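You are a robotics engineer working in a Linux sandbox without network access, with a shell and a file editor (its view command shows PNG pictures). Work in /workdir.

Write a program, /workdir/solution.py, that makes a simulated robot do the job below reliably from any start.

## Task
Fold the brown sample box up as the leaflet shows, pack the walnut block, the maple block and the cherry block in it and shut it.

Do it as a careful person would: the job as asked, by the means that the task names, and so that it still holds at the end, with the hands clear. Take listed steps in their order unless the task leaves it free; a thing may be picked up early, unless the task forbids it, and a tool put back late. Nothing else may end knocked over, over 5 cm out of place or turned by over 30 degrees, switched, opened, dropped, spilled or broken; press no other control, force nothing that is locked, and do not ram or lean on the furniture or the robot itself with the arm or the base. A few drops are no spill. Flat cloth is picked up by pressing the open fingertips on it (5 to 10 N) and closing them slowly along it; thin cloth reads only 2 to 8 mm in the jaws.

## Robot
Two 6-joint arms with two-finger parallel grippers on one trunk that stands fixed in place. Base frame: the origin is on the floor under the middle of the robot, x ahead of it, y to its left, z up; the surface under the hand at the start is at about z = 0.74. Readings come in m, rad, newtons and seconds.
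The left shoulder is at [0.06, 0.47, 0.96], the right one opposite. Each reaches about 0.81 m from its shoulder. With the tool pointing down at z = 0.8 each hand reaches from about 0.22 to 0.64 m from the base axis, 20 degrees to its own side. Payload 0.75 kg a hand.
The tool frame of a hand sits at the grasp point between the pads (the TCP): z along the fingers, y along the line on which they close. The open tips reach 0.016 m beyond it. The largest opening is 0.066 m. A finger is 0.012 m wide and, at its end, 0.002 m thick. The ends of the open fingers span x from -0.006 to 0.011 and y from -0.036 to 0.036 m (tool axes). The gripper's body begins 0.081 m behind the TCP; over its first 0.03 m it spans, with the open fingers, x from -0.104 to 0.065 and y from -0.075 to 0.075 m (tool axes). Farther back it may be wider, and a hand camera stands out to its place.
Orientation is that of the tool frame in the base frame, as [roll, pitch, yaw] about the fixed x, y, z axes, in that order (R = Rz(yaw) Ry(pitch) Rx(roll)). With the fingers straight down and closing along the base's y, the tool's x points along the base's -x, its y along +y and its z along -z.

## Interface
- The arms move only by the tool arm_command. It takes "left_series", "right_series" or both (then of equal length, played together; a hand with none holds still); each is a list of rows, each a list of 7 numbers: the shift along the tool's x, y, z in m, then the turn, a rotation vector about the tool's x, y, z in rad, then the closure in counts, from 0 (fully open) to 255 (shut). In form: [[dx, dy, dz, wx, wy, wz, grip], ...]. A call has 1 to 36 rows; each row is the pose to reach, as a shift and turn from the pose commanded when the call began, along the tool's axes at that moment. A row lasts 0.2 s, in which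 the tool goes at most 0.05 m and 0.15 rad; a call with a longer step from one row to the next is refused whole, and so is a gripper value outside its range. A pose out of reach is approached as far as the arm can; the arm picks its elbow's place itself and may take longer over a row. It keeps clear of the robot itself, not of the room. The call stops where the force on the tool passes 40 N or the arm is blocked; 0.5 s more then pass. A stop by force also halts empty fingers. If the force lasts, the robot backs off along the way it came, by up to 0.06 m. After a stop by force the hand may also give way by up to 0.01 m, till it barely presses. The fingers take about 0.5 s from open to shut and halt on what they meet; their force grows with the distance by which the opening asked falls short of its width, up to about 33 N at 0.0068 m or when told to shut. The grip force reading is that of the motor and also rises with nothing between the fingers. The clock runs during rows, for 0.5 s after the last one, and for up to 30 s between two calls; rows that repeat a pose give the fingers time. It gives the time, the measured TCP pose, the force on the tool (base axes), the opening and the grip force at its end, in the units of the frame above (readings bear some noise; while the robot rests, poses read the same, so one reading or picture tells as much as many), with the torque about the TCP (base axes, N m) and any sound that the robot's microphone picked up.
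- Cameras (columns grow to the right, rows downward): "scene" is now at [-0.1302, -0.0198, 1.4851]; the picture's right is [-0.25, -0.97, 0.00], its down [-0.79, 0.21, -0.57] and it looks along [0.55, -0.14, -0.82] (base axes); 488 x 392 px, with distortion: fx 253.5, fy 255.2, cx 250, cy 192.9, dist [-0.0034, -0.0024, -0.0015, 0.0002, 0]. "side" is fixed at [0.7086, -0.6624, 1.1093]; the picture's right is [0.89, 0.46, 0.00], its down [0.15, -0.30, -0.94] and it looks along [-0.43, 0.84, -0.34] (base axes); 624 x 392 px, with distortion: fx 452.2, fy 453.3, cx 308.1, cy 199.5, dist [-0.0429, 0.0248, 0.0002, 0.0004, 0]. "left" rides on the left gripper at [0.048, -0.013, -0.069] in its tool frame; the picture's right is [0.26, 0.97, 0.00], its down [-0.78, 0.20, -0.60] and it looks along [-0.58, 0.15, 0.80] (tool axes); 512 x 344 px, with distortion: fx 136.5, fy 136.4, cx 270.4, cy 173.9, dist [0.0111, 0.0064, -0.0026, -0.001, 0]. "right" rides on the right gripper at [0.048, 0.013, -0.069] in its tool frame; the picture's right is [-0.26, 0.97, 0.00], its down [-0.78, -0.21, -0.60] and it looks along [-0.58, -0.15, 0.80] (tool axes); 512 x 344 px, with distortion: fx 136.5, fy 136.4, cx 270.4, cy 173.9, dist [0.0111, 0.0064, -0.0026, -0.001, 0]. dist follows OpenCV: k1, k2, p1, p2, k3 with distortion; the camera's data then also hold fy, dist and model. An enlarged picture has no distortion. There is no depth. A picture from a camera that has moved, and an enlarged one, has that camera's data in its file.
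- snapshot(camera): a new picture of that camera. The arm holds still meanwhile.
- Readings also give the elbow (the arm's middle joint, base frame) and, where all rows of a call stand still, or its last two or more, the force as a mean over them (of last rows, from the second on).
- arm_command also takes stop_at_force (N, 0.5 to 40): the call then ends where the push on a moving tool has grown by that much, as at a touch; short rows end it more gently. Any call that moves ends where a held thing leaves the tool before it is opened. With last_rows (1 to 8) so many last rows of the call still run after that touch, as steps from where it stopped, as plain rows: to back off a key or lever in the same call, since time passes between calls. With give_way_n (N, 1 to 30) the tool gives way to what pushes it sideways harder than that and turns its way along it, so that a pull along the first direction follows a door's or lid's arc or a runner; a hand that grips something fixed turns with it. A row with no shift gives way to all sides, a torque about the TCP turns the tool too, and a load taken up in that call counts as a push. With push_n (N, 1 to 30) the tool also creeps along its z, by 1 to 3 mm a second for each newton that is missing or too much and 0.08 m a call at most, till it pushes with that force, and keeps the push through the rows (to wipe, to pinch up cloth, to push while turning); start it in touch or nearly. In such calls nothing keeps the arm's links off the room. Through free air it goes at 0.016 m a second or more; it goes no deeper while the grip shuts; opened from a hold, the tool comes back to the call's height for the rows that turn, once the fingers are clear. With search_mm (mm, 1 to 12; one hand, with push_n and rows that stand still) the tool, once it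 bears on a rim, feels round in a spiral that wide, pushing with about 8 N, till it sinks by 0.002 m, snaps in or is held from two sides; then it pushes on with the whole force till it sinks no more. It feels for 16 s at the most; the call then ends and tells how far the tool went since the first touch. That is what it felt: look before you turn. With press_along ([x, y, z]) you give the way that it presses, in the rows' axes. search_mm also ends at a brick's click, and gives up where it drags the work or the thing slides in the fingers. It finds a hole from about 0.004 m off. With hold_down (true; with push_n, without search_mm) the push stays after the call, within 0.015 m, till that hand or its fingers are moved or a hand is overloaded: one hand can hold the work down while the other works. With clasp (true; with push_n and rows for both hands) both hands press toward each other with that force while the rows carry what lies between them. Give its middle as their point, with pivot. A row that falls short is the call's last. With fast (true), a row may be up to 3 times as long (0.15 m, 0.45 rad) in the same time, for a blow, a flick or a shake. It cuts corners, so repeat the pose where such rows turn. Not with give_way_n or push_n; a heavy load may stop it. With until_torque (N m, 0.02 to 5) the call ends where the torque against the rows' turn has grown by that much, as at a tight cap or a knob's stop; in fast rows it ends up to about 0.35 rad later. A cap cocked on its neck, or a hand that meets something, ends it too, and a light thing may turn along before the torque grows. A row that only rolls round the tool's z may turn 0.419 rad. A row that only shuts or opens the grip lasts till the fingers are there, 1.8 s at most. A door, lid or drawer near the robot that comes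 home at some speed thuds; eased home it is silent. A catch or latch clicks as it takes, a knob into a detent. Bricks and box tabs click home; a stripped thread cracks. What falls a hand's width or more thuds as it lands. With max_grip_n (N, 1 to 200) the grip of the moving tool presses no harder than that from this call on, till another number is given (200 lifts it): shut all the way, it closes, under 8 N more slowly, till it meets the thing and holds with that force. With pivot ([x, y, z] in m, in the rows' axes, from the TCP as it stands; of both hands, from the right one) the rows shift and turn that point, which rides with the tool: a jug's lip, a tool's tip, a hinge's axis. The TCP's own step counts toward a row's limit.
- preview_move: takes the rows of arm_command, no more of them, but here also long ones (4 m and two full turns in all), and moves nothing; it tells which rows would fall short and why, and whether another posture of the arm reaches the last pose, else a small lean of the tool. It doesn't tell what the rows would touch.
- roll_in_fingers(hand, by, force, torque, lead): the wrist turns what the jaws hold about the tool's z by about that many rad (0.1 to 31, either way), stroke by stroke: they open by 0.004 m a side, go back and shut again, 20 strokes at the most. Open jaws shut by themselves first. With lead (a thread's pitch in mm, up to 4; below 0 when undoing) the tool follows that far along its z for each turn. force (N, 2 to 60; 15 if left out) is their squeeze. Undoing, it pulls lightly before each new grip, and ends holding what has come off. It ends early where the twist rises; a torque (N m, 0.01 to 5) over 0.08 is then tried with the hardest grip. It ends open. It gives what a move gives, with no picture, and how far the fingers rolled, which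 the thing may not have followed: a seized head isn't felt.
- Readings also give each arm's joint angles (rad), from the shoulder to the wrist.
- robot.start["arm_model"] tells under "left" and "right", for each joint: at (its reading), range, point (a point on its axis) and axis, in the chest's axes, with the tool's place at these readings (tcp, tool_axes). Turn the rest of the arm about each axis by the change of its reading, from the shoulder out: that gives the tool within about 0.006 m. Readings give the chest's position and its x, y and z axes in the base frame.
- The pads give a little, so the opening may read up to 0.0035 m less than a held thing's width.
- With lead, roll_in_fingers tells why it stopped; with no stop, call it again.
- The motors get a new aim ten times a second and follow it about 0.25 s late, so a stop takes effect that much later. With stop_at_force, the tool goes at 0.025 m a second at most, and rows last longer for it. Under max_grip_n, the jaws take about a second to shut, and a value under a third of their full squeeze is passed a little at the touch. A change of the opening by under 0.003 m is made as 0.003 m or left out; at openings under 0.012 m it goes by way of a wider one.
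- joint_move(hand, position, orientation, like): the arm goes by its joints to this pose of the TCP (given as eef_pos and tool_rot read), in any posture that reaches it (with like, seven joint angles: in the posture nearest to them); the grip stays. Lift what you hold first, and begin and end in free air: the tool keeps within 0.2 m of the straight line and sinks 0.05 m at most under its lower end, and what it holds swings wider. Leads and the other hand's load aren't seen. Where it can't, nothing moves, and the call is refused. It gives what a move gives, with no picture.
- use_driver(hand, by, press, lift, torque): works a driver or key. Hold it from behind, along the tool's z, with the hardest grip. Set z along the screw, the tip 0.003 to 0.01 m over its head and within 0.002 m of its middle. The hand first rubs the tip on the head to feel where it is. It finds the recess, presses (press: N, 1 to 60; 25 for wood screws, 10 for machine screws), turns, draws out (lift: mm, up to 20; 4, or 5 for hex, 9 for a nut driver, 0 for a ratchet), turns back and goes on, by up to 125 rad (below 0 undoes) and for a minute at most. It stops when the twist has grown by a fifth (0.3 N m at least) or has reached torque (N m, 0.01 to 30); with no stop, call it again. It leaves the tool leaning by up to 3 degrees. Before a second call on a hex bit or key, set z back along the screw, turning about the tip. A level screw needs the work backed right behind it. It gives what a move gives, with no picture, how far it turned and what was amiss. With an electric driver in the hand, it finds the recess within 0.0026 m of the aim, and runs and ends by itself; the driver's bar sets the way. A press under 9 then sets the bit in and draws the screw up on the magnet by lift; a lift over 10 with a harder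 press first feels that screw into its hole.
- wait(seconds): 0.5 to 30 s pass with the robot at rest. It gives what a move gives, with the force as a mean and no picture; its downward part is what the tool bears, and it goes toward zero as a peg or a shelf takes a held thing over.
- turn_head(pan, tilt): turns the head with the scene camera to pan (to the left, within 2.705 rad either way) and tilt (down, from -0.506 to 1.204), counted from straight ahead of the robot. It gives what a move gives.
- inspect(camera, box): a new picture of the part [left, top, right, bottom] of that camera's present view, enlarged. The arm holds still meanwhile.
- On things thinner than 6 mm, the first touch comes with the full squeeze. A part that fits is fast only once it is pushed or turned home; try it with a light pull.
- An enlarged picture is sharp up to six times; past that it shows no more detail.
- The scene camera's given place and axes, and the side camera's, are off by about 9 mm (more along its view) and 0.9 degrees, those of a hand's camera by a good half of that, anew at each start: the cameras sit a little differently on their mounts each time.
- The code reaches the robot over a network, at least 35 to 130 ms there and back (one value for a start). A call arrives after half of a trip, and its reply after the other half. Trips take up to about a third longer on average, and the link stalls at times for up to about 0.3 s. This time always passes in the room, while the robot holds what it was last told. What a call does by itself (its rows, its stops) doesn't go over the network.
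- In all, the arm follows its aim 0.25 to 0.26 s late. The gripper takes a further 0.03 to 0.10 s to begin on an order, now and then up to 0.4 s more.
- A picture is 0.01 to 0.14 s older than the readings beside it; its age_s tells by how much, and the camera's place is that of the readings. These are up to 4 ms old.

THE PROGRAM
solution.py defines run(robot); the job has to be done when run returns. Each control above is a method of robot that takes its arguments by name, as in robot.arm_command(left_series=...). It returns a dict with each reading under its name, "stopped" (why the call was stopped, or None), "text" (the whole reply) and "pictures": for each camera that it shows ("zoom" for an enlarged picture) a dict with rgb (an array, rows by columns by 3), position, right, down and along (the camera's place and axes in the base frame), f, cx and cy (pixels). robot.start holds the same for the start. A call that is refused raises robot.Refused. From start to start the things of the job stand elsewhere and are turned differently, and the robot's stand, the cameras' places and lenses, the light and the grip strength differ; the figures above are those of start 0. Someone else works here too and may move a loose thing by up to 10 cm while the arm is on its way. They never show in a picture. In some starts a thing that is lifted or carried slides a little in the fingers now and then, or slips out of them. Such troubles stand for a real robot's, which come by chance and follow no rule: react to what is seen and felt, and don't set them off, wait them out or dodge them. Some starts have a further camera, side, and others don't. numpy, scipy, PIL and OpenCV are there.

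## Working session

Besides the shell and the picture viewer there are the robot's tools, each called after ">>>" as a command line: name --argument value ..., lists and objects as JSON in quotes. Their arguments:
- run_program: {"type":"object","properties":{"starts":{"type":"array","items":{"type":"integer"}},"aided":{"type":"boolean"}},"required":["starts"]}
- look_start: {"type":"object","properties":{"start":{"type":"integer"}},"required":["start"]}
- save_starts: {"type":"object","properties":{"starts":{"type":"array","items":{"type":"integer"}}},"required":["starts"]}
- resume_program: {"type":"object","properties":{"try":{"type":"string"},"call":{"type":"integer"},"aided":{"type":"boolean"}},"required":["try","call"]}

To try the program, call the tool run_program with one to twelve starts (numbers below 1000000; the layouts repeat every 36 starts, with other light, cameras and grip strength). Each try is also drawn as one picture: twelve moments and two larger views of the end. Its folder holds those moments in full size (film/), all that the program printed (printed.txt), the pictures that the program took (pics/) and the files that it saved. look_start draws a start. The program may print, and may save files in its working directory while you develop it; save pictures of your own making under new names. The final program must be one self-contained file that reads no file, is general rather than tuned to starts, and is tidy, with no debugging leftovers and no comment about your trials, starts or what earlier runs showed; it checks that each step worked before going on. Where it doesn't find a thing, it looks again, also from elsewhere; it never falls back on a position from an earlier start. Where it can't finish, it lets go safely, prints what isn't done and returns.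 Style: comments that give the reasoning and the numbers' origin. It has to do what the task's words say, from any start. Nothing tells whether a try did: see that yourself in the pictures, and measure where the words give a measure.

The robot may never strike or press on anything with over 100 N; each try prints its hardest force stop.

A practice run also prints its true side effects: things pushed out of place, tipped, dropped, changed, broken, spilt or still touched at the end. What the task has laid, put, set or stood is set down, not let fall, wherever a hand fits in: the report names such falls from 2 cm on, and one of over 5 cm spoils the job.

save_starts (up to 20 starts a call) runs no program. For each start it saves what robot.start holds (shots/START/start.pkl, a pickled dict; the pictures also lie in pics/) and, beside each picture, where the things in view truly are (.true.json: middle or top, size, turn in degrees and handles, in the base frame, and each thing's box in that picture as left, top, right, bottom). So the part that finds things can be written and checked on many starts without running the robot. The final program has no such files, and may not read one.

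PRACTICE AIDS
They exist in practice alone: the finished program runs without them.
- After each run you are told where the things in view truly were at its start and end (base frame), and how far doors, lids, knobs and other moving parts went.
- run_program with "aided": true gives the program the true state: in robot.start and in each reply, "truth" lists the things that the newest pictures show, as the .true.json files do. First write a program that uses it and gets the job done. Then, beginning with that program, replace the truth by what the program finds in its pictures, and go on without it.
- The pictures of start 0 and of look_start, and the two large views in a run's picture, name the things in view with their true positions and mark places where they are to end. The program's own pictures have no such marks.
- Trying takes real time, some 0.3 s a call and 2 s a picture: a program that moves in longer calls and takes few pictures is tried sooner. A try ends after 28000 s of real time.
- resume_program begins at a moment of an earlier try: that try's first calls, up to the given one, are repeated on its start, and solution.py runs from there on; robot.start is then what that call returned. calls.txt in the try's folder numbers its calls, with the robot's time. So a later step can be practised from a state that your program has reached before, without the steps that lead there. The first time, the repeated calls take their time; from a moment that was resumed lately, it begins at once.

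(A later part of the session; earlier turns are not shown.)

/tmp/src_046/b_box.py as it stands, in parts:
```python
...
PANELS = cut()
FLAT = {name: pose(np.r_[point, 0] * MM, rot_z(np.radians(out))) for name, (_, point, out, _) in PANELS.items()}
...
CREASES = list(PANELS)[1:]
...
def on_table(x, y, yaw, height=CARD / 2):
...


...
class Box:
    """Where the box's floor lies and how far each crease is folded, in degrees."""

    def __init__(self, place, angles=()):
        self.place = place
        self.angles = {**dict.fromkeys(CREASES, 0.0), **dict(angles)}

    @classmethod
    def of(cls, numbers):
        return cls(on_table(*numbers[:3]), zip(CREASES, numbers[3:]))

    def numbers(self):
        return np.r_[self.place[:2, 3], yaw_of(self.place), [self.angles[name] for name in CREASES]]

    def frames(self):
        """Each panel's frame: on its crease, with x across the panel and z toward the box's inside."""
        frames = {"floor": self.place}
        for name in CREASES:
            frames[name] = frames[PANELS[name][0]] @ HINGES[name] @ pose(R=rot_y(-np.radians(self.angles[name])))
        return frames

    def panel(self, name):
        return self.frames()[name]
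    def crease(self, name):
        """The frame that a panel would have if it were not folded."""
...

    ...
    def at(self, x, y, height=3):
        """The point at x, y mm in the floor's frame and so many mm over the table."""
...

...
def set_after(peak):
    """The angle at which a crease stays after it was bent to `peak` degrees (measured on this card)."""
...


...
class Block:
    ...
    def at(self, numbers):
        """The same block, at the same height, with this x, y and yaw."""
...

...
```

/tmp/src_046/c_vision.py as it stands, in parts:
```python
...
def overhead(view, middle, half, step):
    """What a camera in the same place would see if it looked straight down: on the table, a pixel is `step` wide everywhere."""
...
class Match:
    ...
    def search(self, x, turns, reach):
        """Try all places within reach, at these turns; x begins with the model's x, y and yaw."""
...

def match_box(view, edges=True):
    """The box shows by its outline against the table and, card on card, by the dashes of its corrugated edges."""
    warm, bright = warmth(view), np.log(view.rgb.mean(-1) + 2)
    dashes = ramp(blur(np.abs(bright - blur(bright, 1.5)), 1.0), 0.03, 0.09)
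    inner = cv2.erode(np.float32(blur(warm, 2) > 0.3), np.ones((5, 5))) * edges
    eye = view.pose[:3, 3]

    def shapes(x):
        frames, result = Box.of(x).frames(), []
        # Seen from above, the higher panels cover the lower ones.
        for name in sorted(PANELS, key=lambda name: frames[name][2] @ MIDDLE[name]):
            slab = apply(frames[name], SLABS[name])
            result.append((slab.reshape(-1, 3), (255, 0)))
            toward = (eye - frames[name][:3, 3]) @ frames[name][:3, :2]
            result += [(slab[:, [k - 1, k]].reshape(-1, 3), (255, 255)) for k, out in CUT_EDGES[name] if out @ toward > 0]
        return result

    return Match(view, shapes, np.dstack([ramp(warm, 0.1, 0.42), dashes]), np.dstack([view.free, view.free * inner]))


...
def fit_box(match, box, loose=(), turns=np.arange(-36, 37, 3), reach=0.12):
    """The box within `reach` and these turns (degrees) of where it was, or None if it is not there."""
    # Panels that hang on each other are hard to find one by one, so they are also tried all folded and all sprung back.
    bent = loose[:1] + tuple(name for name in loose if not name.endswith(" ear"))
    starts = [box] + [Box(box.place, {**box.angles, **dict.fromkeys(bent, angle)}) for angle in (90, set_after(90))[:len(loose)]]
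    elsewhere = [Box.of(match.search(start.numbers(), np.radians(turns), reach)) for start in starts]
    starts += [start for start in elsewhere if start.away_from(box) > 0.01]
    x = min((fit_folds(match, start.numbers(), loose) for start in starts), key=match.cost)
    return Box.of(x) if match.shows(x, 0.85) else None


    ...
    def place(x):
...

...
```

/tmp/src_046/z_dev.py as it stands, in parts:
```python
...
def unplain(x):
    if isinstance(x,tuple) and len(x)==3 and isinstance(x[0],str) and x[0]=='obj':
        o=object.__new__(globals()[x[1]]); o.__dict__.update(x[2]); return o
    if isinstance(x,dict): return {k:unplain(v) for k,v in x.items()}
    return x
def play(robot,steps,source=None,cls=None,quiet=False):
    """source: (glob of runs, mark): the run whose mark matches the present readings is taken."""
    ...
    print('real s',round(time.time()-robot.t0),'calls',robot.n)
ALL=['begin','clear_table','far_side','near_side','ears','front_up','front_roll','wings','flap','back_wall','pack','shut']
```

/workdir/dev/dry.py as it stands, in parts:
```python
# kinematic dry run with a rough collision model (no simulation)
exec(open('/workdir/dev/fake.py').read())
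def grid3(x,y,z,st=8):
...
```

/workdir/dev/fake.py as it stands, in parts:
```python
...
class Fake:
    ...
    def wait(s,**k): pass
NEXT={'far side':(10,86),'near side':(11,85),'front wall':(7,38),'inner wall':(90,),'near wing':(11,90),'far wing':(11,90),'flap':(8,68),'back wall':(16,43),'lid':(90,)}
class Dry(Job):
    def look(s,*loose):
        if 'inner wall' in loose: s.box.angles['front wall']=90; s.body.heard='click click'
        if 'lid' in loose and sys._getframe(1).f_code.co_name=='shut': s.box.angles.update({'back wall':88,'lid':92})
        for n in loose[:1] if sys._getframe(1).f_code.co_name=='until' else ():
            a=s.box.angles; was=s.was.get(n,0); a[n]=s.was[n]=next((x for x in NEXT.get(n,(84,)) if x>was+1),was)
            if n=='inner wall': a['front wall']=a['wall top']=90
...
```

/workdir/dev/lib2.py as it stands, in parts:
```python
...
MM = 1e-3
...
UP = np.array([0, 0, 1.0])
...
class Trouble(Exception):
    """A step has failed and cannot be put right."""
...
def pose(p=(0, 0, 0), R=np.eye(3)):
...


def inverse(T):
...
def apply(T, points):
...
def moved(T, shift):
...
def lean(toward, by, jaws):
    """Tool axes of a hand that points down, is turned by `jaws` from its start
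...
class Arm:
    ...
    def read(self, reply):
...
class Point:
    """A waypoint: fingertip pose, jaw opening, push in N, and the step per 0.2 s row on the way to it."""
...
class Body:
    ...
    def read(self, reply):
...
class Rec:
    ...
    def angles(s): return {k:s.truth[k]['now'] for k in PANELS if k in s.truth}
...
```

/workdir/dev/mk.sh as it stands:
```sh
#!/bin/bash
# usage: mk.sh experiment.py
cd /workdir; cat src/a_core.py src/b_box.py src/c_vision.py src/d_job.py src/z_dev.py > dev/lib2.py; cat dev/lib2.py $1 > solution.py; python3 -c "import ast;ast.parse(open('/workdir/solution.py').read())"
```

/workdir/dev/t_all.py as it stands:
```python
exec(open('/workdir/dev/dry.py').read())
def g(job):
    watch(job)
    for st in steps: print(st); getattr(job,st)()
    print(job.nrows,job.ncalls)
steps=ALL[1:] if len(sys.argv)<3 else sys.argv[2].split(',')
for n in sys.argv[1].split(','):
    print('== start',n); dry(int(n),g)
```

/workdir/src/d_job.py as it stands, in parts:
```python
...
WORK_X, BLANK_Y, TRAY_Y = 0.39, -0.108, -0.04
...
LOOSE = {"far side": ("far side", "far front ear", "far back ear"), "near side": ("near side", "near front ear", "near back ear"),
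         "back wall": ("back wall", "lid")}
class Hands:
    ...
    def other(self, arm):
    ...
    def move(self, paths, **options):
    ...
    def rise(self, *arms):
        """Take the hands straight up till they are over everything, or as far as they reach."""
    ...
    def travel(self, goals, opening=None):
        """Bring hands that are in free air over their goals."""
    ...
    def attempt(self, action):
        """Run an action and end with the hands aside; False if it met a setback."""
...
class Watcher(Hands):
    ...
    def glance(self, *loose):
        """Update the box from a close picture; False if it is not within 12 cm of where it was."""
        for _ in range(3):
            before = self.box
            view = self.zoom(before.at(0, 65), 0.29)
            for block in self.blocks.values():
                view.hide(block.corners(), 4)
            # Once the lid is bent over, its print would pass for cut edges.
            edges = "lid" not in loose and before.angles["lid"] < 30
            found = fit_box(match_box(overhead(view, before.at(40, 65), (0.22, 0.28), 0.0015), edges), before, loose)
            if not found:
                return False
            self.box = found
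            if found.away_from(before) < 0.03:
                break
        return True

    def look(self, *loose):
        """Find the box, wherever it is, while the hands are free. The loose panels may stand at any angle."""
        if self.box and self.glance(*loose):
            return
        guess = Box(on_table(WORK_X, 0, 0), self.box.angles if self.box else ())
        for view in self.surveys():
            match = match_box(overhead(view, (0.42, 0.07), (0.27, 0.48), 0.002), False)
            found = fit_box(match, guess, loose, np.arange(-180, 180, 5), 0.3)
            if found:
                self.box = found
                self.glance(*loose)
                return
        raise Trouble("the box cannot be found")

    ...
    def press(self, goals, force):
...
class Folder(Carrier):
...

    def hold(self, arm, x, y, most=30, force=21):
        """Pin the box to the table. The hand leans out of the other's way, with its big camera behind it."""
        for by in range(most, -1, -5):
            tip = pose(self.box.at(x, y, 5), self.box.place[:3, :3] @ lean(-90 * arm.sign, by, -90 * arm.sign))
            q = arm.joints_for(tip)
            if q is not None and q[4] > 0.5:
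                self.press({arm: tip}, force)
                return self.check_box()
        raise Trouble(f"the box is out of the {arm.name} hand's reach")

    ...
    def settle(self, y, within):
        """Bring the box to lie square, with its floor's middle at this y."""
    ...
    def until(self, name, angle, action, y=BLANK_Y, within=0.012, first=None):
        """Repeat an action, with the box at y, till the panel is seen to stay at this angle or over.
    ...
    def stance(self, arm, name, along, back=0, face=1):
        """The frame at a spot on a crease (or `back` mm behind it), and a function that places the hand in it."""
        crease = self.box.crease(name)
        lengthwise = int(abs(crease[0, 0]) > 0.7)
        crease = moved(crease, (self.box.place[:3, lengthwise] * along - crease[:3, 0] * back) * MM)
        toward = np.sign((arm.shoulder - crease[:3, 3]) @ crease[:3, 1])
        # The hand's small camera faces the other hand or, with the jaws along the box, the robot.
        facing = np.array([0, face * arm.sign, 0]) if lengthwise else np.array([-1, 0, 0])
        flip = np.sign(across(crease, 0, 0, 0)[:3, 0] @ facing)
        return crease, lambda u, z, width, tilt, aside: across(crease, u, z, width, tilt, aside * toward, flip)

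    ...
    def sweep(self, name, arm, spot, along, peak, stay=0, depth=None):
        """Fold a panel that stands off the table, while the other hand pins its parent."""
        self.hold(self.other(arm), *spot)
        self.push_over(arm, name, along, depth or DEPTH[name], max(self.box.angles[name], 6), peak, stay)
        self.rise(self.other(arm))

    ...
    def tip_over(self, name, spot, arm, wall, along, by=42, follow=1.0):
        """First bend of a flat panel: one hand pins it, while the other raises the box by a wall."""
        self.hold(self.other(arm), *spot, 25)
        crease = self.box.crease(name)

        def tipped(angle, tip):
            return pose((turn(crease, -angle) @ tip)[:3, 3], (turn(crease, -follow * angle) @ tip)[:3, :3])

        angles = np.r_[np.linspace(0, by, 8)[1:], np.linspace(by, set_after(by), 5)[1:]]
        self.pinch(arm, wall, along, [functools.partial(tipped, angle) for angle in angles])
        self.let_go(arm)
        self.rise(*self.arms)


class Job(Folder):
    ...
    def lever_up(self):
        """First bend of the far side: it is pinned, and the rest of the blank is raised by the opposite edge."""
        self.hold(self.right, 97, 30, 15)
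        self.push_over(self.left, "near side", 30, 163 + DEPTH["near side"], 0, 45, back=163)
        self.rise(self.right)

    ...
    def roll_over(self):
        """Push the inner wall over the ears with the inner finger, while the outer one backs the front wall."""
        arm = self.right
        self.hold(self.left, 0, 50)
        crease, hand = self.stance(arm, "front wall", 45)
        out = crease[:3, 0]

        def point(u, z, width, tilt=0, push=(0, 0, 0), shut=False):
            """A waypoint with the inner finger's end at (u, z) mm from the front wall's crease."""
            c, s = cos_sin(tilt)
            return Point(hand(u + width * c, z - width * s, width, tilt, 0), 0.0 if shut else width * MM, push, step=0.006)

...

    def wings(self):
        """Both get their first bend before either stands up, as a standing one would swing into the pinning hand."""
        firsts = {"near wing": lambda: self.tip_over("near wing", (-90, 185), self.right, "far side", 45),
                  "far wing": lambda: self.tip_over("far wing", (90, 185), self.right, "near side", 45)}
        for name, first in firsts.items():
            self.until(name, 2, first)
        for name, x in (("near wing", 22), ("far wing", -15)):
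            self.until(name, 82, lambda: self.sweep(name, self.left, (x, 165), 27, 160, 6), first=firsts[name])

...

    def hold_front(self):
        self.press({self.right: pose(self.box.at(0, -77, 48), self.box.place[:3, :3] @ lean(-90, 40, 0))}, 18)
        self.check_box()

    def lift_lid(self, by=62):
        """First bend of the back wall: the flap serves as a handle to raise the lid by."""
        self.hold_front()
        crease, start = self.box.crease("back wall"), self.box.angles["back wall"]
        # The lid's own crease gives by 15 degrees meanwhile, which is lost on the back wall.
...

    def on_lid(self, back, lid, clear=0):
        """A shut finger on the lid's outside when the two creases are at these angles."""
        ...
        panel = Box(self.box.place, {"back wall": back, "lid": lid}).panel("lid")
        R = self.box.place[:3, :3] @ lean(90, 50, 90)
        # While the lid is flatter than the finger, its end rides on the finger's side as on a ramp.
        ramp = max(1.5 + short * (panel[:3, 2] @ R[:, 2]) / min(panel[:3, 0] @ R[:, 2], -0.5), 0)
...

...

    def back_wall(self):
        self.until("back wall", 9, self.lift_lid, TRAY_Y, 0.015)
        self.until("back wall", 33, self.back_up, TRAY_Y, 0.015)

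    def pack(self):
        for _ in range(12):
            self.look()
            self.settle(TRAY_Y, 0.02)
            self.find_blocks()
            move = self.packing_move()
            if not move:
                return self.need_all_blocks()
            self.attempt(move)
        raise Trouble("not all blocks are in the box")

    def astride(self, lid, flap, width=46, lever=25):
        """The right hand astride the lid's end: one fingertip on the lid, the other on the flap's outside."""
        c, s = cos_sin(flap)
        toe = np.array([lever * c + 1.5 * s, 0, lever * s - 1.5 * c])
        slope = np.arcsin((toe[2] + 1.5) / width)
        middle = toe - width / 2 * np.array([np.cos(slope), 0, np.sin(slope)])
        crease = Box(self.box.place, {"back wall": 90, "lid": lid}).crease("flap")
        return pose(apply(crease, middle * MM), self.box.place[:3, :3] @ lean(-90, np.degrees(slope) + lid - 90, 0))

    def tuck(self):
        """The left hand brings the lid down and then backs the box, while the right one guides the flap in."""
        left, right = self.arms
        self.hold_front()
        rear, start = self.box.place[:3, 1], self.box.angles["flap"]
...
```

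>>> resume_program --try "049_start5" --call 467 --aided true

```text
start 5: the program ran to its end; ended at 1155 s after 72 calls; force stops 0; side effects: none; picture: runs/050_start5/film.png
truly, at the start (base frame, m): brown sample box middle [0.329, 0.026, 0.741], turned 23.0 degrees; walnut block middle [0.564, 0.159, 0.749], turned -75.0 degrees; brown sample box inside top [0.328, 0.028, 0.743], turned 23.0 degrees; maple block middle [0.552, 0.032, 0.749], turned -17.0 degrees; cherry block middle [0.608, -0.079, 0.749], turned -91.0 degrees; brown sample box left front ear middle [0.276, -0.113, 0.741], turned to -0.0 degrees (shut 90.0, open 0.0); brown sample box inner wall middle [0.391, -0.117, 0.741], turned to 0.0 degrees (shut 90.0, open 0.0); brown sample box wall top middle [0.381, -0.093, 0.741], turned to -0.0 degrees (shut 90.0, open 0.0); brown sample box front wall middle [0.371, -0.069, 0.741], turned to -0.0 degrees (shut 90.0, open 0.0); brown sample box left side middle [0.234, -0.015, 0.741], turned to 0.0 degrees (shut 90.0, open 0.0); brown sample box right front ear middle [0.467, -0.03, 0.741], turned to -0.0 degrees (shut 90.0, open 0.0); brown sample box back wall middle [0.288, 0.122, 0.741], turned to -0.0 degrees (shut 90.0, open 0.0); brown sample box left back ear middle [0.193, 0.08, 0.741], turned to 0.0 degrees (shut 90.0, open 0.0); brown sample box lid middle [0.248, 0.213, 0.741], turned to -0.0 degrees (shut 90.0, open 0.0); brown sample box left lid wing middle [0.161, 0.178, 0.741], turned to 0.0 degrees (shut 90.0, open 0.0); brown sample box right side middle [0.425, 0.068, 0.741], turned to 0.0 degrees (shut 90.0, open 0.0)
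truly, at the end (base frame, m): brown sample box middle [0.395, -0.1, 0.741], turned 0.0 degrees; walnut block middle [0.403, -0.338, 0.749], turned 1.0 degrees; brown sample box inside top [0.395, -0.098, 0.743], turned 0.0 degrees; maple block middle [0.405, -0.418, 0.749], turned 2.0 degrees; cherry block middle [0.532, -0.336, 0.749], turned 180.0 degrees; brown sample box wall top middle [0.395, -0.179, 0.787], turned to 86.7 degrees (shut 90.0, open 0.0); brown sample box front wall middle [0.395, -0.182, 0.764], turned to 89.4 degrees (shut 90.0, open 0.0); brown sample box lid flap middle [0.394, 0.197, 0.754], turned to 1.1 degrees (shut 90.0, open 0.0); brown sample box inner wall middle [0.395, -0.175, 0.765], turned to 92.3 degrees (shut 90.0, open 0.0); brown sample box left side middle [0.314, -0.1, 0.764], turned to 90.4 degrees (shut 90.0, open 0.0); brown sample box left lid wing middle [0.3, 0.106, 0.748], turned to 1.2 degrees (shut 90.0, open 0.0); brown sample box lid middle [0.394, 0.103, 0.747], turned to 2.2 degrees (shut 90.0, open 0.0); brown sample box right side middle [0.477, -0.1, 0.764], turned to 89.1 degrees (shut 90.0, open 0.0); brown sample box right lid wing middle [0.489, 0.106, 0.748], turned to 1.1 degrees (shut 90.0, open 0.0)
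truly, parts that move: brown sample box left front ear turns from 90 (shut) to 0 (open) degrees: -0 at the start, -0 to -0 on the way, -0 at the end; brown sample box inner wall turns from 90 (shut) to 0 (open) degrees: 0 at the start, 0 to 92.9 on the way, 92.3 at the end; brown sample box wall top turns from 90 (shut) to 0 (open) degrees: -0 at the start, -0 to 88.6 on the way, 86.7 at the end; brown sample box front wall turns from 90 (shut) to 0 (open) degrees: -0 at the start, -0 to 90.6 on the way, 89.4 at the end; brown sample box left side turns from 90 (shut) to 0 (open) degrees: 0 at the start, 0 to 90.5 on the way, 90.4 at the end; brown sample box right front ear turns from 90 (shut) to 0 (open) degrees: -0 at the start, -0 to -0 on the way, -0 at the end; brown sample box back wall turns from 90 (shut) to 0 (open) degrees: -0 at the start, -0 to 90.6 on the way, 1.4 at the end; brown sample box left back ear turns from 90 (shut) to 0 (open) degrees: 0 at the start, 0 to 92.9 on the way, 92.3 at the end
resumed /workdir/runs/049_start5/marks.pkl end 0.012
== up
   raise_lid:7 475 [  1.9  29.4 208. ] [ 1.9  1.  -0.4] w0.0 g22.6 [-11.4  14.3   0.8] [0.395, -0.101] y0 t0 fw=91 wt=87 iw=92 bw=91 lid=18 fs=89 ns=90 ffe?=90 nfe?=90 fbe?=92 nbe=92
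    look 480 until  moved 2 err -0.1 -0.6 0.1 bw=41/42 lid=7/6 cpu 3.9
MARK up 480 t 1002
== lay0
   lay 488 [ -0.7 170.5  52.8] [-0.7 -0.2 -2.3] w0.0 g22.7 [ 4.  -5.9 -2. ] [0.395, -0.101] y0 t0 bw=26 lid=4
   lay 490 [ -0.6 181.7  29.8] [-0.6 -0.3 -0.6] w0.0 g22.9 [-3.6  3.   3.4] [0.395, -0.101] y0 t0 bw=13
   lay 492 [ -0.3 186.3   3.5] [-0.3 -0.2 -0. ] w0.0 g22.9 [ 1.8 -3.4  5.4] [0.395, -0.101] y0 t0 lid=1
   flat 494 [ -0.7 187.1   1.7] [-0.7  0.6 -1.8] w0.0 g22.4 [ 0.4 -0.3 11.5] [0.395, -0.101] y0 t0 
   back 496 [  0.3 149.8  79.3] [ 0.3 -0.1 -0. ] w0.0 g22.5 [-11.7  14.5   1.2] [0.395, -0.101] y0 t0 bw=4
    look 499 lay0  moved 1 err 0.0 -0.8 0.1 bw=3/4 lid=3/2 cpu 3.0
MARK lay0 499 t 1037
== lay30
   lay 507 [ -0.4 185.5   8.8] [-0.4 -0.5 -0.6] w0.0 g22.8 [ 1.2 -2.5  4.9] [0.395, -0.1] y0 t0 
   lay 509 [ -0.7 185.8   5.8] [-0.7 -0.5 -0.6] w0.0 g22.7 [ 1.5 -3.8  4.6] [0.395, -0.1] y0 t0 
   lay 511 [  0.4 186.2   2.9] [ 0.4 -0.3 -0.6] w0.0 g22.9 [ 1.2 -2.3  5.9] [0.395, -0.1] y0 t0 
   flat 513 [ -0.1 186.8   2. ] [-0.1  0.4 -1.5] w0.0 g22.5 [ 4.3 -4.  11.5] [0.395, -0.1] y0 t0 
   back 516 [  0.8 185.9  15.3] [ 0.8  0.6 -1.1] w0.0 g22.9 [-0.2  0.7 -8.5] [0.395, -0.1] y0 t0 bw=1
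    look 519 lay30  moved 1 err 0.4 -0.4 0.1 bw=1/1 lid=3/2 cpu 2.7
MARK lay30 519 t 1095
== lay30
   lay 527 [ -1.4 185.2   4.9] [-1.4 -1.1 -1.3] w0.0 g22.6 [ 2.1 -2.2  4.6] [0.395, -0.1] y0 t0 
   lay 529 [ -1.4 185.3   3.9] [-1.4 -1.1 -1. ] w0.0 g22.0 [ 1.4 -1.3  6.1] [0.395, -0.1] y0 t0 
   lay 531 [ -1.3 185.3   3.3] [-1.3 -1.2 -0.2] w0.0 g22.5 [ 2.  -3.7  5.2] [0.395, -0.1] y0 t0 
   flat 533 [ -1.6 185.8   1.7] [-1.6 -0.7 -1.8] w0.0 g22.5 [-7.7  7.4 12.9] [0.395, -0.1] y0 t0 
   back 536 [ -1.8 186.5   9.6] [-1.8  0.6 -1.9] w0.0 g22.6 [-0.8  0.9 -8.8] [0.395, -0.1] y0 t0 
    look 539 lay30  moved 1 err 0.5 0.1 0.0 bw=-0/1 lid=4/2 cpu 2.2
MARK lay30 539 t 1154
MARK end 539 t 1154
real s 175 calls 72
```

```bash
cd /workdir && python3 - <<'E'
def sub(p,pairs):
    s=open(p).read()
    for a,b in pairs:
        assert s.count(a)==1,(p,s.count(a),a)
        s=s.replace(a,b)
    open(p,'w').write(s)
sub('src/b_box.py',[
('''    """Where the box's floor lies and how far each crease is folded, in degrees."""

    def __init__(self, place, angles=()):
        self.place = place
''','''    """Where the box's floor lies and how far each crease is folded, in degrees.
    The box is so light that it tips up when another panel, its `base`, is pinned to the table."""

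    def __init__(self, place, angles=(), base="floor"):
        self.place, self.base = place, base
'''),
('''    @classmethod
    def of(cls, numbers):
        return cls(on_table(*numbers[:3]), zip(CREASES, numbers[3:]))
''','''    def of(self, numbers):
        """The box on the same base with this x, y, yaw and these angles."""
        return Box(on_table(*numbers[:3]), zip(CREASES, numbers[3:]), self.base)
'''),
('''        frames = {"floor": self.place}
''','''        frames = {"floor": np.eye(4)}
'''),
('''        return frames

    def panel''','''        floor = self.place @ FLAT[self.base] @ inverse(frames[self.base])
        return {name: floor @ frame for name, frame in frames.items()}

    def panel''')])
sub('src/c_vision.py',[
('def match_box(view, edges=True):','def match_box(view, box, edges):'),
('frames, result = Box.of(x).frames(), []','frames, result = box.of(x).frames(), []'),
('starts = [box] + [Box(box.place, {**box.angles, **dict.fromkeys(bent, angle)}) for angle in (90, set_after(90))[:len(loose)]]',
 'starts = [box] + [Box(box.place, box.angles | dict.fromkeys(bent, angle)) for angle in (90, set_after(90))[:len(loose)]]'),
('[Box.of(match.search(','[box.of(match.search('),
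('return Box.of(x) if','return box.of(x) if')])
sub('src/d_job.py',[
('''found = fit_box(match_box(overhead(view, before.at(40, 65), (0.22, 0.28), 0.0015), edges), before, loose)''',
 '''found = fit_box(match_box(overhead(view, before.at(40, 65), (0.22, 0.28), 0.0015), before, edges), before, loose)'''),
('''        if self.box and self.glance(*loose):
            return
''','''        if self.box:
            self.box.base = "floor"
            if self.glance(*loose):
                return
'''),
('(0.27, 0.48), 0.002), False)','(0.27, 0.48), 0.002), guess, False)'),
('''    def hold(self, arm, x, y, most=30, force=21):
        """Pin the box to the table.''','''    def hold(self, arm, panel, x, y, force=21):
        """Pin a panel to the table.'''),
('for by in range(most, -1, -5):','for by in range(most, -1, -5):'),
('''                self.press({arm: tip}, force)
''','''                self.press({arm: tip}, force)
                self.box.base = panel
'''),
('''        crease = moved(crease, (self.box.place[:3, lengthwise] * along - crease[:3, 0] * back) * MM)
''','''        crease = crease @ pose([-back * MM, along * MM * np.sign(crease[lengthwise, 1]), 0])
'''),
('self.hold(self.other(arm), *spot)\n','self.hold(self.other(arm), PANELS[name][0], *spot)\n'),
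('self.hold(self.other(arm), *spot, 25)','self.hold(self.other(arm), name, *spot, 25)'),
('self.hold(self.right, 97, 30, 15)','self.hold(self.right, "far side", 97, 30, 15)'),
('self.hold(self.left, 0, 50)','self.hold(self.left, "floor", 0, 50)'),
])
s=open('src/d_job.py').read()
s=s.replace('def hold(self, arm, panel, x, y, force=21):','def hold(self, arm, panel, x, y, most=30):').replace('self.press({arm: tip}, force)\n                self.box.base','self.press({arm: tip}, 21)\n                self.box.base')
open('src/d_job.py','w').write(s)
E
grep -n "self.hold(" src/d_job.py; python3 --version
```

```text
630:        self.hold(self.other(arm), PANELS[name][0], *spot)
659:        self.hold(self.other(arm), name, *spot, 25)
676:        self.hold(self.right, "far side", 97, 30, 15)
726:        self.hold(self.left, "floor", 0, 50)
Python 3.13.15
```

```bash
cd /workdir && cat > dev/sub.py <<'E'
def sub(p,pairs):
    s=open(p).read()
    for a,b in pairs:
        assert s.count(a)==1,(p,s.count(a),a)
        s=s.replace(a,b)
    open(p,'w').write(s)
def between(p,a,b,new):
    s=open(p).read(); assert s.count(a)==1,(a,s.count(a)); i=s.index(a); j=s.index(b,i) if b else len(s)
    open(p,'w').write(s[:i]+new+s[j:])
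E
python3 - <<'E'
exec(open('/workdir/dev/sub.py').read())
p='/workdir/src/d_job.py'
s=open(p).read()
def cut(a,b):
    global s
    i=s.index(a); j=s.index(b,i); t=s[i:j]; s=s[:i]+s[j:]; return t
wings=cut('    def wings(self):','    def hold_front(self):')
lift=cut('    def lift_lid(self, by=62):','    def on_lid(self')
cut('    def back_wall(self):','    def pack(self):')
new='''    def back_wall(self):
        self.until("back wall", 33, self.back_up,
                   first=lambda: self.tip_over("back wall", (0, 106), self.right, "front wall", 0, 45, 0.8))

    def press_lid_flat(self):
        def on_inside(share, clear=0):
            angles = {name: share * self.box.angles[name] for name in LOOSE["back wall"]}
            spot = apply(Box(self.box.place, angles).panel("lid"), np.array([60, 0, 3.5 + clear]) * MM)
            return pose(spot, self.box.place[:3, :3] @ lean(0, 0, 90))

        self.hold_front()
        self.travel({self.left: on_inside(1, 12)}, 0.0)
        self.move({self.left: [Point(on_inside(1, 12), step=0.015)] + [Point(on_inside(s), step=0.008) for s in np.linspace(1, 0, 10)]
                   + [Point(on_inside(0), push=-10 * UP)]})
        self.robot.wait(seconds=30)
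        self.rise(*self.arms)

    def lay_lid_back(self):
        """The lid gives way in the air, so wings and flap can only be creased while the table backs it."""
        for _ in range(4):
            self.settle(BLANK_Y, 0.025)
            self.attempt(self.press_lid_flat)
            self.look(*LOOSE["back wall"])
            if self.box.angles["back wall"] + self.box.angles["lid"] < 8:
                return
        raise Trouble("the lid does not stay down")

'''+wings+lift.replace('First bend of the back wall: the flap serves as a handle to raise the lid by.','The flap serves as a handle to raise the lid by, till a finger fits behind it.')+'''    def lid_up(self):
        self.until("back wall", 9, self.lift_lid, TRAY_Y, 0.015)
        self.until("back wall", 33, self.back_up, TRAY_Y, 0.015)

'''
s=s.replace('    def pack(self):',new+'    def pack(self):')
open(p,'w').write(s)
sub('/workdir/src/z_dev.py',[("'front_roll','wings','flap','back_wall','pack'","'front_roll','back_wall','lay_lid_back','wings','flap','lid_up','pack'")])
sub('/workdir/dev/fake.py',[("'back wall':(16,43)","'back wall':(8,43)"),
("        if 'inner wall' in loose:","        s.box.base='floor'\n        if sys._getframe(1).f_code.co_name=='lay_lid_back': s.box.angles.update({'back wall':2,'lid':3}); s.was['back wall']=0; NEXT['back wall']=(16,43)\n        if 'inner wall' in loose:")])
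E
cat > dev/x2.py <<'E'
def run(robot):
    if robot.start['time']>1: play(robot,ALL[7:],('046_start*','front_roll'))
    else: play(robot,ALL,quiet=True)
E
dev/mk.sh dev/x2.py; python3 dev/t_all.py 5
```

```text
== start 5
clear_table
  put walnut left [0.38  0.    0.751] lean 5
  put walnut right [ 0.4   -0.34   0.747] lean 0
  put maple left [0.38  0.    0.753] lean 25
  put maple right [ 0.4   -0.42   0.747] lean 0
  pull cherry
  put cherry right [ 0.53  -0.34   0.749] lean 20
far_side
    52 hands 120 body-table 57 deck 21 q4 0.33 q2 1.45
    53 hands 118 body-table 57 deck 21 q4 0.33 q2 1.45
    72 hands 24 body-table 52 deck 125 q4 0.65 q2 1.03
    73 hands 24 body-table 52 deck 125 q4 0.65 q2 1.16
near_side
    83 hands 21 body-table 64 deck 43 q4 0.54 q2 1.16
ears
    106 hands 342 body-table 70 deck 50 q4 0.34 q2 1.73
    107 hands 370 body-table 70 deck 50 q4 0.34 q2 1.74
    108 hands 370 body-table 70 deck 50 q4 0.34 q2 1.74
    109 hands 107 body-table 70 deck 50 q4 0.34 q2 1.74
    110 hands 26 body-table 70 deck 39 q4 0.34 q2 1.74
    111 hands 31 body-table 70 deck 50 q4 0.34 q2 1.74
    112 hands 73 body-table 70 deck 50 q4 0.34 q2 1.74
    113 hands 94 body-table 70 deck 50 q4 0.34 q2 1.74
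    114 hands 91 body-table 101 deck 57 q4 0.37 q2 1.80
    128 hands 412 body-table 70 deck 50 q4 0.29 q2 2.01
    129 hands 439 body-table 70 deck 50 q4 0.29 q2 2.01
    130 hands 439 body-table 70 deck 50 q4 0.29 q2 2.01
    131 hands 107 body-table 70 deck 50 q4 0.29 q2 1.94
    132 hands 26 body-table 70 deck 39 q4 0.29 q2 1.63
    133 hands 31 body-table 70 deck 50 q4 0.29 q2 1.63
    134 hands 73 body-table 70 deck 50 q4 0.29 q2 1.74
    135 hands 95 body-table 70 deck 50 q4 0.29 q2 1.74
    136 hands 91 body-table 101 deck 57 q4 0.34 q2 1.74
front_up
front_roll
    173 hands 19 body-table 52 deck 140 q4 0.57 q2 1.24
    174 hands 24 body-table 52 deck 140 q4 0.57 q2 1.28
    177 hands 12 body-table 80 deck 59 q4 0.63 q2 1.22
back_wall
    206 hands 21 body-table 64 deck 140 q4 0.65 q2 0.74
    213 hands 110 body-table -4 deck 140 q4 0.68 q2 1.27
lay_lid_back
wings
flap
lid_up
    293 hands 312 body-table 71 deck 145 q4 0.37 q2 1.91
    294 hands 314 body-table 71 deck 145 q4 0.37 q2 1.91
    302 hands 115 body-table 27 deck 140 q4 0.62 q2 1.63
pack
  put walnut right [0.39  0.004 0.75 ] lean 0
  put maple right [ 0.39  -0.044  0.75 ] lean 0
  put cherry right [ 0.39  -0.077  0.75 ] lean 0
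shut
    338 hands 23 body-table 72 deck 146 q4 0.60 q2 1.34
3668 346
```

```bash
cd /workdir && python3 - <<'E'
exec(open('/workdir/dev/sub.py').read())
p='/workdir/src/d_job.py'
sub(p,[('''        self.until("back wall", 33, self.back_up,
                   first=lambda: self.tip_over("back wall", (0, 106), self.right, "front wall", 0, 45, 0.8))
''','''        self.until("back wall", 7, lambda: self.tip_over("back wall", (0, 97), self.right, "front wall", 0, 48, 0.7))
        self.until("back wall", 33, self.back_up)
'''),
('''        R = self.box.place[:3, :3] @ lean(90, 50, 90)
''','''        # Under a low lid the hand is steeper, to keep its camera off the table.
        R = self.box.place[:3, :3] @ lean(90, np.interp(back, (8, 20), (38, 50)), 90)
''')])
E
dev/mk.sh dev/x2.py; python3 dev/t_all.py 5 | sed -n '/back_wall/,$p'
```

```text
back_wall
    206 hands 14 body-table 64 deck 140 q4 0.66 q2 0.81
    208 hands 18 body-table 65 deck 140 q4 0.67 q2 1.32
    213 hands 110 body-table 24 deck 140 q4 0.62 q2 1.27
lay_lid_back
wings
flap
lid_up
    293 hands 312 body-table 71 deck 145 q4 0.37 q2 1.91
    294 hands 314 body-table 71 deck 145 q4 0.37 q2 1.91
pack
  put walnut right [0.39  0.004 0.75 ] lean 0
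  put maple right [ 0.39  -0.044  0.75 ] lean 0
  put cherry right [ 0.39  -0.077  0.75 ] lean 0
shut
    338 hands 23 body-table 72 deck 146 q4 0.60 q2 1.34
3668 346
```

>>> resume_program --try "046_start5" --call 362 --aided true

```text
start 5: the program ran to its end; ended at 774 s after 0 calls; force stops 0; side effects: none; picture: runs/051_start5/film.png
truly, at the start (base frame, m): brown sample box middle [0.329, 0.026, 0.741], turned 23.0 degrees; walnut block middle [0.564, 0.159, 0.749], turned -75.0 degrees; brown sample box inside top [0.328, 0.028, 0.743], turned 23.0 degrees; maple block middle [0.552, 0.032, 0.749], turned -17.0 degrees; cherry block middle [0.608, -0.079, 0.749], turned -91.0 degrees; brown sample box left front ear middle [0.276, -0.113, 0.741], turned to -0.0 degrees (shut 90.0, open 0.0); brown sample box inner wall middle [0.391, -0.117, 0.741], turned to 0.0 degrees (shut 90.0, open 0.0); brown sample box wall top middle [0.381, -0.093, 0.741], turned to -0.0 degrees (shut 90.0, open 0.0); brown sample box front wall middle [0.371, -0.069, 0.741], turned to -0.0 degrees (shut 90.0, open 0.0); brown sample box left side middle [0.234, -0.015, 0.741], turned to 0.0 degrees (shut 90.0, open 0.0); brown sample box right front ear middle [0.467, -0.03, 0.741], turned to -0.0 degrees (shut 90.0, open 0.0); brown sample box back wall middle [0.288, 0.122, 0.741], turned to -0.0 degrees (shut 90.0, open 0.0); brown sample box left back ear middle [0.193, 0.08, 0.741], turned to 0.0 degrees (shut 90.0, open 0.0); brown sample box lid middle [0.248, 0.213, 0.741], turned to -0.0 degrees (shut 90.0, open 0.0); brown sample box left lid wing middle [0.161, 0.178, 0.741], turned to 0.0 degrees (shut 90.0, open 0.0); brown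 sample box right side middle [0.425, 0.068, 0.741], turned to 0.0 degrees (shut 90.0, open 0.0)
truly, at the end (base frame, m): brown sample box middle [0.394, -0.037, 0.742], turned 1.0 degrees; walnut block middle [0.403, -0.338, 0.749], turned 1.0 degrees; brown sample box inside top [0.394, -0.035, 0.743], turned 1.0 degrees; maple block middle [0.405, -0.418, 0.749], turned 2.0 degrees; cherry block middle [0.532, -0.336, 0.749], turned 180.0 degrees; brown sample box lid flap middle [0.39, 0.261, 0.742], turned to 0.0 degrees (shut 90.0, open 0.0); brown sample box left lid wing middle [0.297, 0.168, 0.742], turned to 1.3 degrees (shut 90.0, open 0.0); brown sample box wall top middle [0.395, -0.116, 0.787], turned to 88.4 degrees (shut 90.0, open 0.0); brown sample box lid middle [0.391, 0.166, 0.741], turned to 0.0 degrees (shut 90.0, open 0.0); brown sample box front wall middle [0.395, -0.119, 0.764], turned to 89.4 degrees (shut 90.0, open 0.0); brown sample box inner wall middle [0.395, -0.112, 0.765], turned to 90.7 degrees (shut 90.0, open 0.0); brown sample box right lid wing middle [0.485, 0.17, 0.742], turned to 1.2 degrees (shut 90.0, open 0.0); brown sample box left side middle [0.312, -0.038, 0.764], turned to 90.5 degrees (shut 90.0, open 0.0); brown sample box back wall middle [0.392, 0.067, 0.742], turned to -0.0 degrees (shut 90.0, open 0.0); brown sample box left back ear middle [0.337, 0.039, 0.764], turned to 92.9 degrees (shut 90.0, open 0.0)
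truly, parts that move: brown sample box left front ear turns from 90 (shut) to 0 (open) degrees: -0 at the start, -0 to -0 on the way, -0 at the end; brown sample box inner wall turns from 90 (shut) to 0 (open) degrees: 0 at the start, 0 to 90.7 on the way, 90.7 at the end; brown sample box wall top turns from 90 (shut) to 0 (open) degrees: -0 at the start, -0 to 88.4 on the way, 88.4 at the end; brown sample box front wall turns from 90 (shut) to 0 (open) degrees: -0 at the start, -0 to 89.4 on the way, 89.4 at the end; brown sample box left side turns from 90 (shut) to 0 (open) degrees: 0 at the start, 0 to 90.5 on the way, 90.5 at the end; brown sample box right front ear turns from 90 (shut) to 0 (open) degrees: -0 at the start, -0 to -0 on the way, -0 at the end; brown sample box back wall turns from 90 (shut) to 0 (open) degrees: -0 at the start, -0 to -0 on the way, -0 at the end; brown sample box left back ear turns from 90 (shut) to 0 (open) degrees: 0 at the start, 0 to 92.9 on the way, 92.9 at the end
resumed /workdir/runs/046_start5/marks.pkl front_roll 0.0075
== back_wall
Traceback (most recent call last):
  File "solution.py", line 2063, in play
    getattr(job,step)() if isinstance(step,str) else step(job)
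    ~~~~~~~~~~~~~~~~~^^
  File "solution.py", line 1798, in back_wall
    self.until("back wall", 7, lambda: self.tip_over("back wall", (0, 97), self.right, "front wall", 0, 48, 0.7))
    ~~~~~~~~~~^^^^^^^^^^^^^^^^^^^^^^^^^^^^^^^^^^^^^^^^^^^^^^^^^^^^^^^^^^^^^^^^^^^^^^^^^^^^^^^^^^^^^^^^^^^^^^^^^^^
  File "solution.py", line 1523, in until
    self.settle(y, within)
    ~~~~~~~~~~~^^^^^^^^^^^
  File "solution.py", line 1512, in settle
    self.attempt(lambda: self.drag(there, walls[0]) if walls else self.slide(there))
    ~~~~~~~~~~~~^^^^^^^^^^^^^^^^^^^^^^^^^^^^^^^^^^^^^^^^^^^^^^^^^^^^^^^^^^^^^^^^^^^^
  File "solution.py", line 1041, in attempt
    action()
    ~~~~~~^^
  File "solution.py", line 1512, in <lambda>
    self.attempt(lambda: self.drag(there, walls[0]) if walls else self.slide(there))
                         ~~~~~~~~~^^^^^^^^^^^^^^^^^
  File "solution.py", line 1500, in drag
    self.pinch(arm, wall, 0, [lambda tip: motion @ tip])
    ~~~~~~~~~~^^^^^^^^^^^^^^^^^^^^^^^^^^^^^^^^^^^^^^^^^^
  File "solution.py", line 1595, in pinch
    hand = self.stance(arm, wall, along, face=face)[1]
           ~~~~~~~~~~~^^^^^^^^^^^^^^^^^^^^^^^^^^^^^
  File "solution.py", line 1544, in stance
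    crease = self.box.crease(name)
  File "solution.py", line 471, in crease
    return self.panel(PANELS[name][0]) @ HINGES[name]
           ~~~~~~~~~~^^^^^^^^^^^^^^^^^
  File "solution.py", line 467, in panel
    return self.frames()[name]
           ~~~~~~~~~~~^^
  File "solution.py", line 463, in frames
    floor = self.place @ FLAT[self.base] @ inverse(frames[self.base])
                              ^^^^^^^^^
AttributeError: 'Box' object has no attribute 'base'
MARK end 362 t 774
real s 0 calls 0
```

```bash
cd /workdir && sed -i "s/o.__dict__.update(x\[2\]); return o/o.__dict__.update({'base':'floor',**x[2]}); return o/" src/z_dev.py && dev/mk.sh dev/x2.py && grep -c "'base':'floor'" solution.py
```

```text
1
```

>>> resume_program --try "046_start5" --call 362 --aided true

```text
start 5: the program ran to its end; ended at 1277 s after 187 calls; force stops 0; side effects: none; picture: runs/052_start5/film.png
truly, at the start (base frame, m): brown sample box middle [0.329, 0.026, 0.741], turned 23.0 degrees; walnut block middle [0.564, 0.159, 0.749], turned -75.0 degrees; brown sample box inside top [0.328, 0.028, 0.743], turned 23.0 degrees; maple block middle [0.552, 0.032, 0.749], turned -17.0 degrees; cherry block middle [0.608, -0.079, 0.749], turned -91.0 degrees; brown sample box left front ear middle [0.276, -0.113, 0.741], turned to -0.0 degrees (shut 90.0, open 0.0); brown sample box inner wall middle [0.391, -0.117, 0.741], turned to 0.0 degrees (shut 90.0, open 0.0); brown sample box wall top middle [0.381, -0.093, 0.741], turned to -0.0 degrees (shut 90.0, open 0.0); brown sample box front wall middle [0.371, -0.069, 0.741], turned to -0.0 degrees (shut 90.0, open 0.0); brown sample box left side middle [0.234, -0.015, 0.741], turned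 to 0.0 degrees (shut 90.0, open 0.0); brown sample box right front ear middle [0.467, -0.03, 0.741], turned to -0.0 degrees (shut 90.0, open 0.0); brown sample box back wall middle [0.288, 0.122, 0.741], turned to -0.0 degrees (shut 90.0, open 0.0); brown sample box left back ear middle [0.193, 0.08, 0.741], turned to 0.0 degrees (shut 90.0, open 0.0); brown sample box lid middle [0.248, 0.213, 0.741], turned to -0.0 degrees (shut 90.0, open 0.0); brown sample box left lid wing middle [0.161, 0.178, 0.741], turned to 0.0 degrees (shut 90.0, open 0.0); brown sample box right side middle [0.425, 0.068, 0.741], turned to 0.0 degrees (shut 90.0, open 0.0)
truly, at the end (base frame, m): brown sample box middle [0.395, -0.106, 0.741], turned 2.0 degrees; walnut block middle [0.403, -0.338, 0.749], turned 1.0 degrees; brown sample box inside top [0.395, -0.105, 0.743], turned 2.0 degrees; maple block middle [0.405, -0.418, 0.749], turned 2.0 degrees; cherry block middle [0.532, -0.336, 0.749], turned 180.0 degrees; brown sample box wall top middle [0.398, -0.185, 0.787], turned to 86.4 degrees (shut 90.0, open 0.0); brown sample box front wall middle [0.398, -0.188, 0.764], turned to 89.4 degrees (shut 90.0, open 0.0); brown sample box lid flap middle [0.387, 0.19, 0.767], turned to 0.9 degrees (shut 90.0, open 0.0); brown sample box inner wall middle [0.397, -0.181, 0.765], turned to 92.7 degrees (shut 90.0, open 0.0); brown sample box left side middle [0.315, -0.109, 0.764], turned to 91.7 degrees (shut 90.0, open 0.0); brown sample box left lid wing middle [0.313, 0.095, 0.772], turned to 92.2 degrees (shut 90.0, open 0.0); brown sample box lid middle [0.39, 0.096, 0.755], turned to 2.4 degrees (shut 90.0, open 0.0); brown sample box right side middle [0.476, -0.104, 0.764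], turned to 91.6 degrees (shut 90.0, open 0.0); brown sample box right lid wing middle [0.484, 0.101, 0.757], turned to 8.0 degrees (shut 90.0, open 0.0); brown sample box left back ear middle [0.338, -0.031, 0.763], turned to 92.3 degrees (shut 90.0, open 0.0)
truly, parts that move: brown sample box left front ear turns from 90 (shut) to 0 (open) degrees: -0 at the start, -0 to -0 on the way, -0 at the end; brown sample box inner wall turns from 90 (shut) to 0 (open) degrees: 0 at the start, 0 to 93.3 on the way, 92.7 at the end; brown sample box wall top turns from 90 (shut) to 0 (open) degrees: -0 at the start, -0 to 88.6 on the way, 86.4 at the end; brown sample box front wall turns from 90 (shut) to 0 (open) degrees: -0 at the start, -0 to 90.6 on the way, 89.4 at the end; brown sample box left side turns from 90 (shut) to 0 (open) degrees: 0 at the start, 0 to 91.7 on the way, 91.7 at the end; brown sample box right front ear turns from 90 (shut) to 0 (open) degrees: -0 at the start, -0 to -0 on the way, -0 at the end; brown sample box back wall turns from 90 (shut) to 0 (open) degrees: -0 at the start, -0.7 to 90.6 on the way, 4.7 at the end; brown sample box left back ear turns from 90 (shut) to 0 (open) degrees: 0 at the start, 0 to 92.9 on the way, 92.3 at the end
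resumed /workdir/runs/046_start5/marks.pkl front_roll 0.0075
== back_wall
    look 371 settle  moved 1 err 0.1 -0.1 -0.6  cpu 0.2
    look 383 until  moved 2 err 0.1 0.2 -0.6 bw=10/11 lid=0/-0 cpu 2.5
    look 395 until  moved 2 err -0.3 0.3 -0.3 bw=43/41 lid=4/5 cpu 2.9
MARK back_wall 395 t 855
== lay_lid_back
    look 405 lay_lid_back  moved 2 err -0.2 0.1 -0.7 bw=-1/2 lid=5/2 cpu 2.6
MARK lay_lid_back 405 t 912
== wings
    look 417 until  moved 2 err -0.6 0.1 -0.1 nW=11/8 cpu 0.7
    look 429 until  moved 1 err -0.7 -0.7 -0.0 wt=96/86 fW=75/8 cpu 0.6
    look 444 until  moved 9 err -0.1 0.3 -0.6 wt=96/86 fW=76/8 nW=93/92 cpu 1.4
    look 459 until  moved 3 err -0.0 0.2 -0.0 wt=96/86 fW=77/8 cpu 0.7
    look 474 until  moved 2 err -0.1 0.4 -0.6 wt=97/86 fW=77/8 cpu 0.6
    look 489 until  moved 2 err -0.1 0.3 -0.5 wt=97/86 fW=77/8 cpu 0.6
    look 504 until  moved 1 err -0.7 0.1 -0.3 wt=96/86 fW=77/8 cpu 0.7
    look 519 until  moved 1 err -1.2 -0.6 -1.0 wt=97/86 fW=77/8 cpu 0.5
    look 534 until  moved 2 err -0.7 -0.1 -0.2 wt=97/86 fW=78/8 cpu 0.6
    look 549 until  moved 1 err -0.4 -0.6 -0.9 wt=97/86 fW=77/8 cpu 0.5
Traceback (most recent call last):
  File "solution.py", line 2063, in play
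    getattr(job,step)() if isinstance(step,str) else step(job)
    ~~~~~~~~~~~~~~~~~^^
  File "solution.py", line 1831, in wings
    self.until(name, 82, lambda: self.sweep(name, self.left, (x, 165), 27, 160, 6), first=firsts[name])
    ~~~~~~~~~~^^^^^^^^^^^^^^^^^^^^^^^^^^^^^^^^^^^^^^^^^^^^^^^^^^^^^^^^^^^^^^^^^^^^^^^^^^^^^^^^^^^^^^^^^
  File "solution.py", line 1529, in until
    raise Trouble(f"the {name} does not stay folded")
<run_path>.Trouble: the far wing does not stay folded
MARK end 549 t 1277
real s 441 calls 187
```

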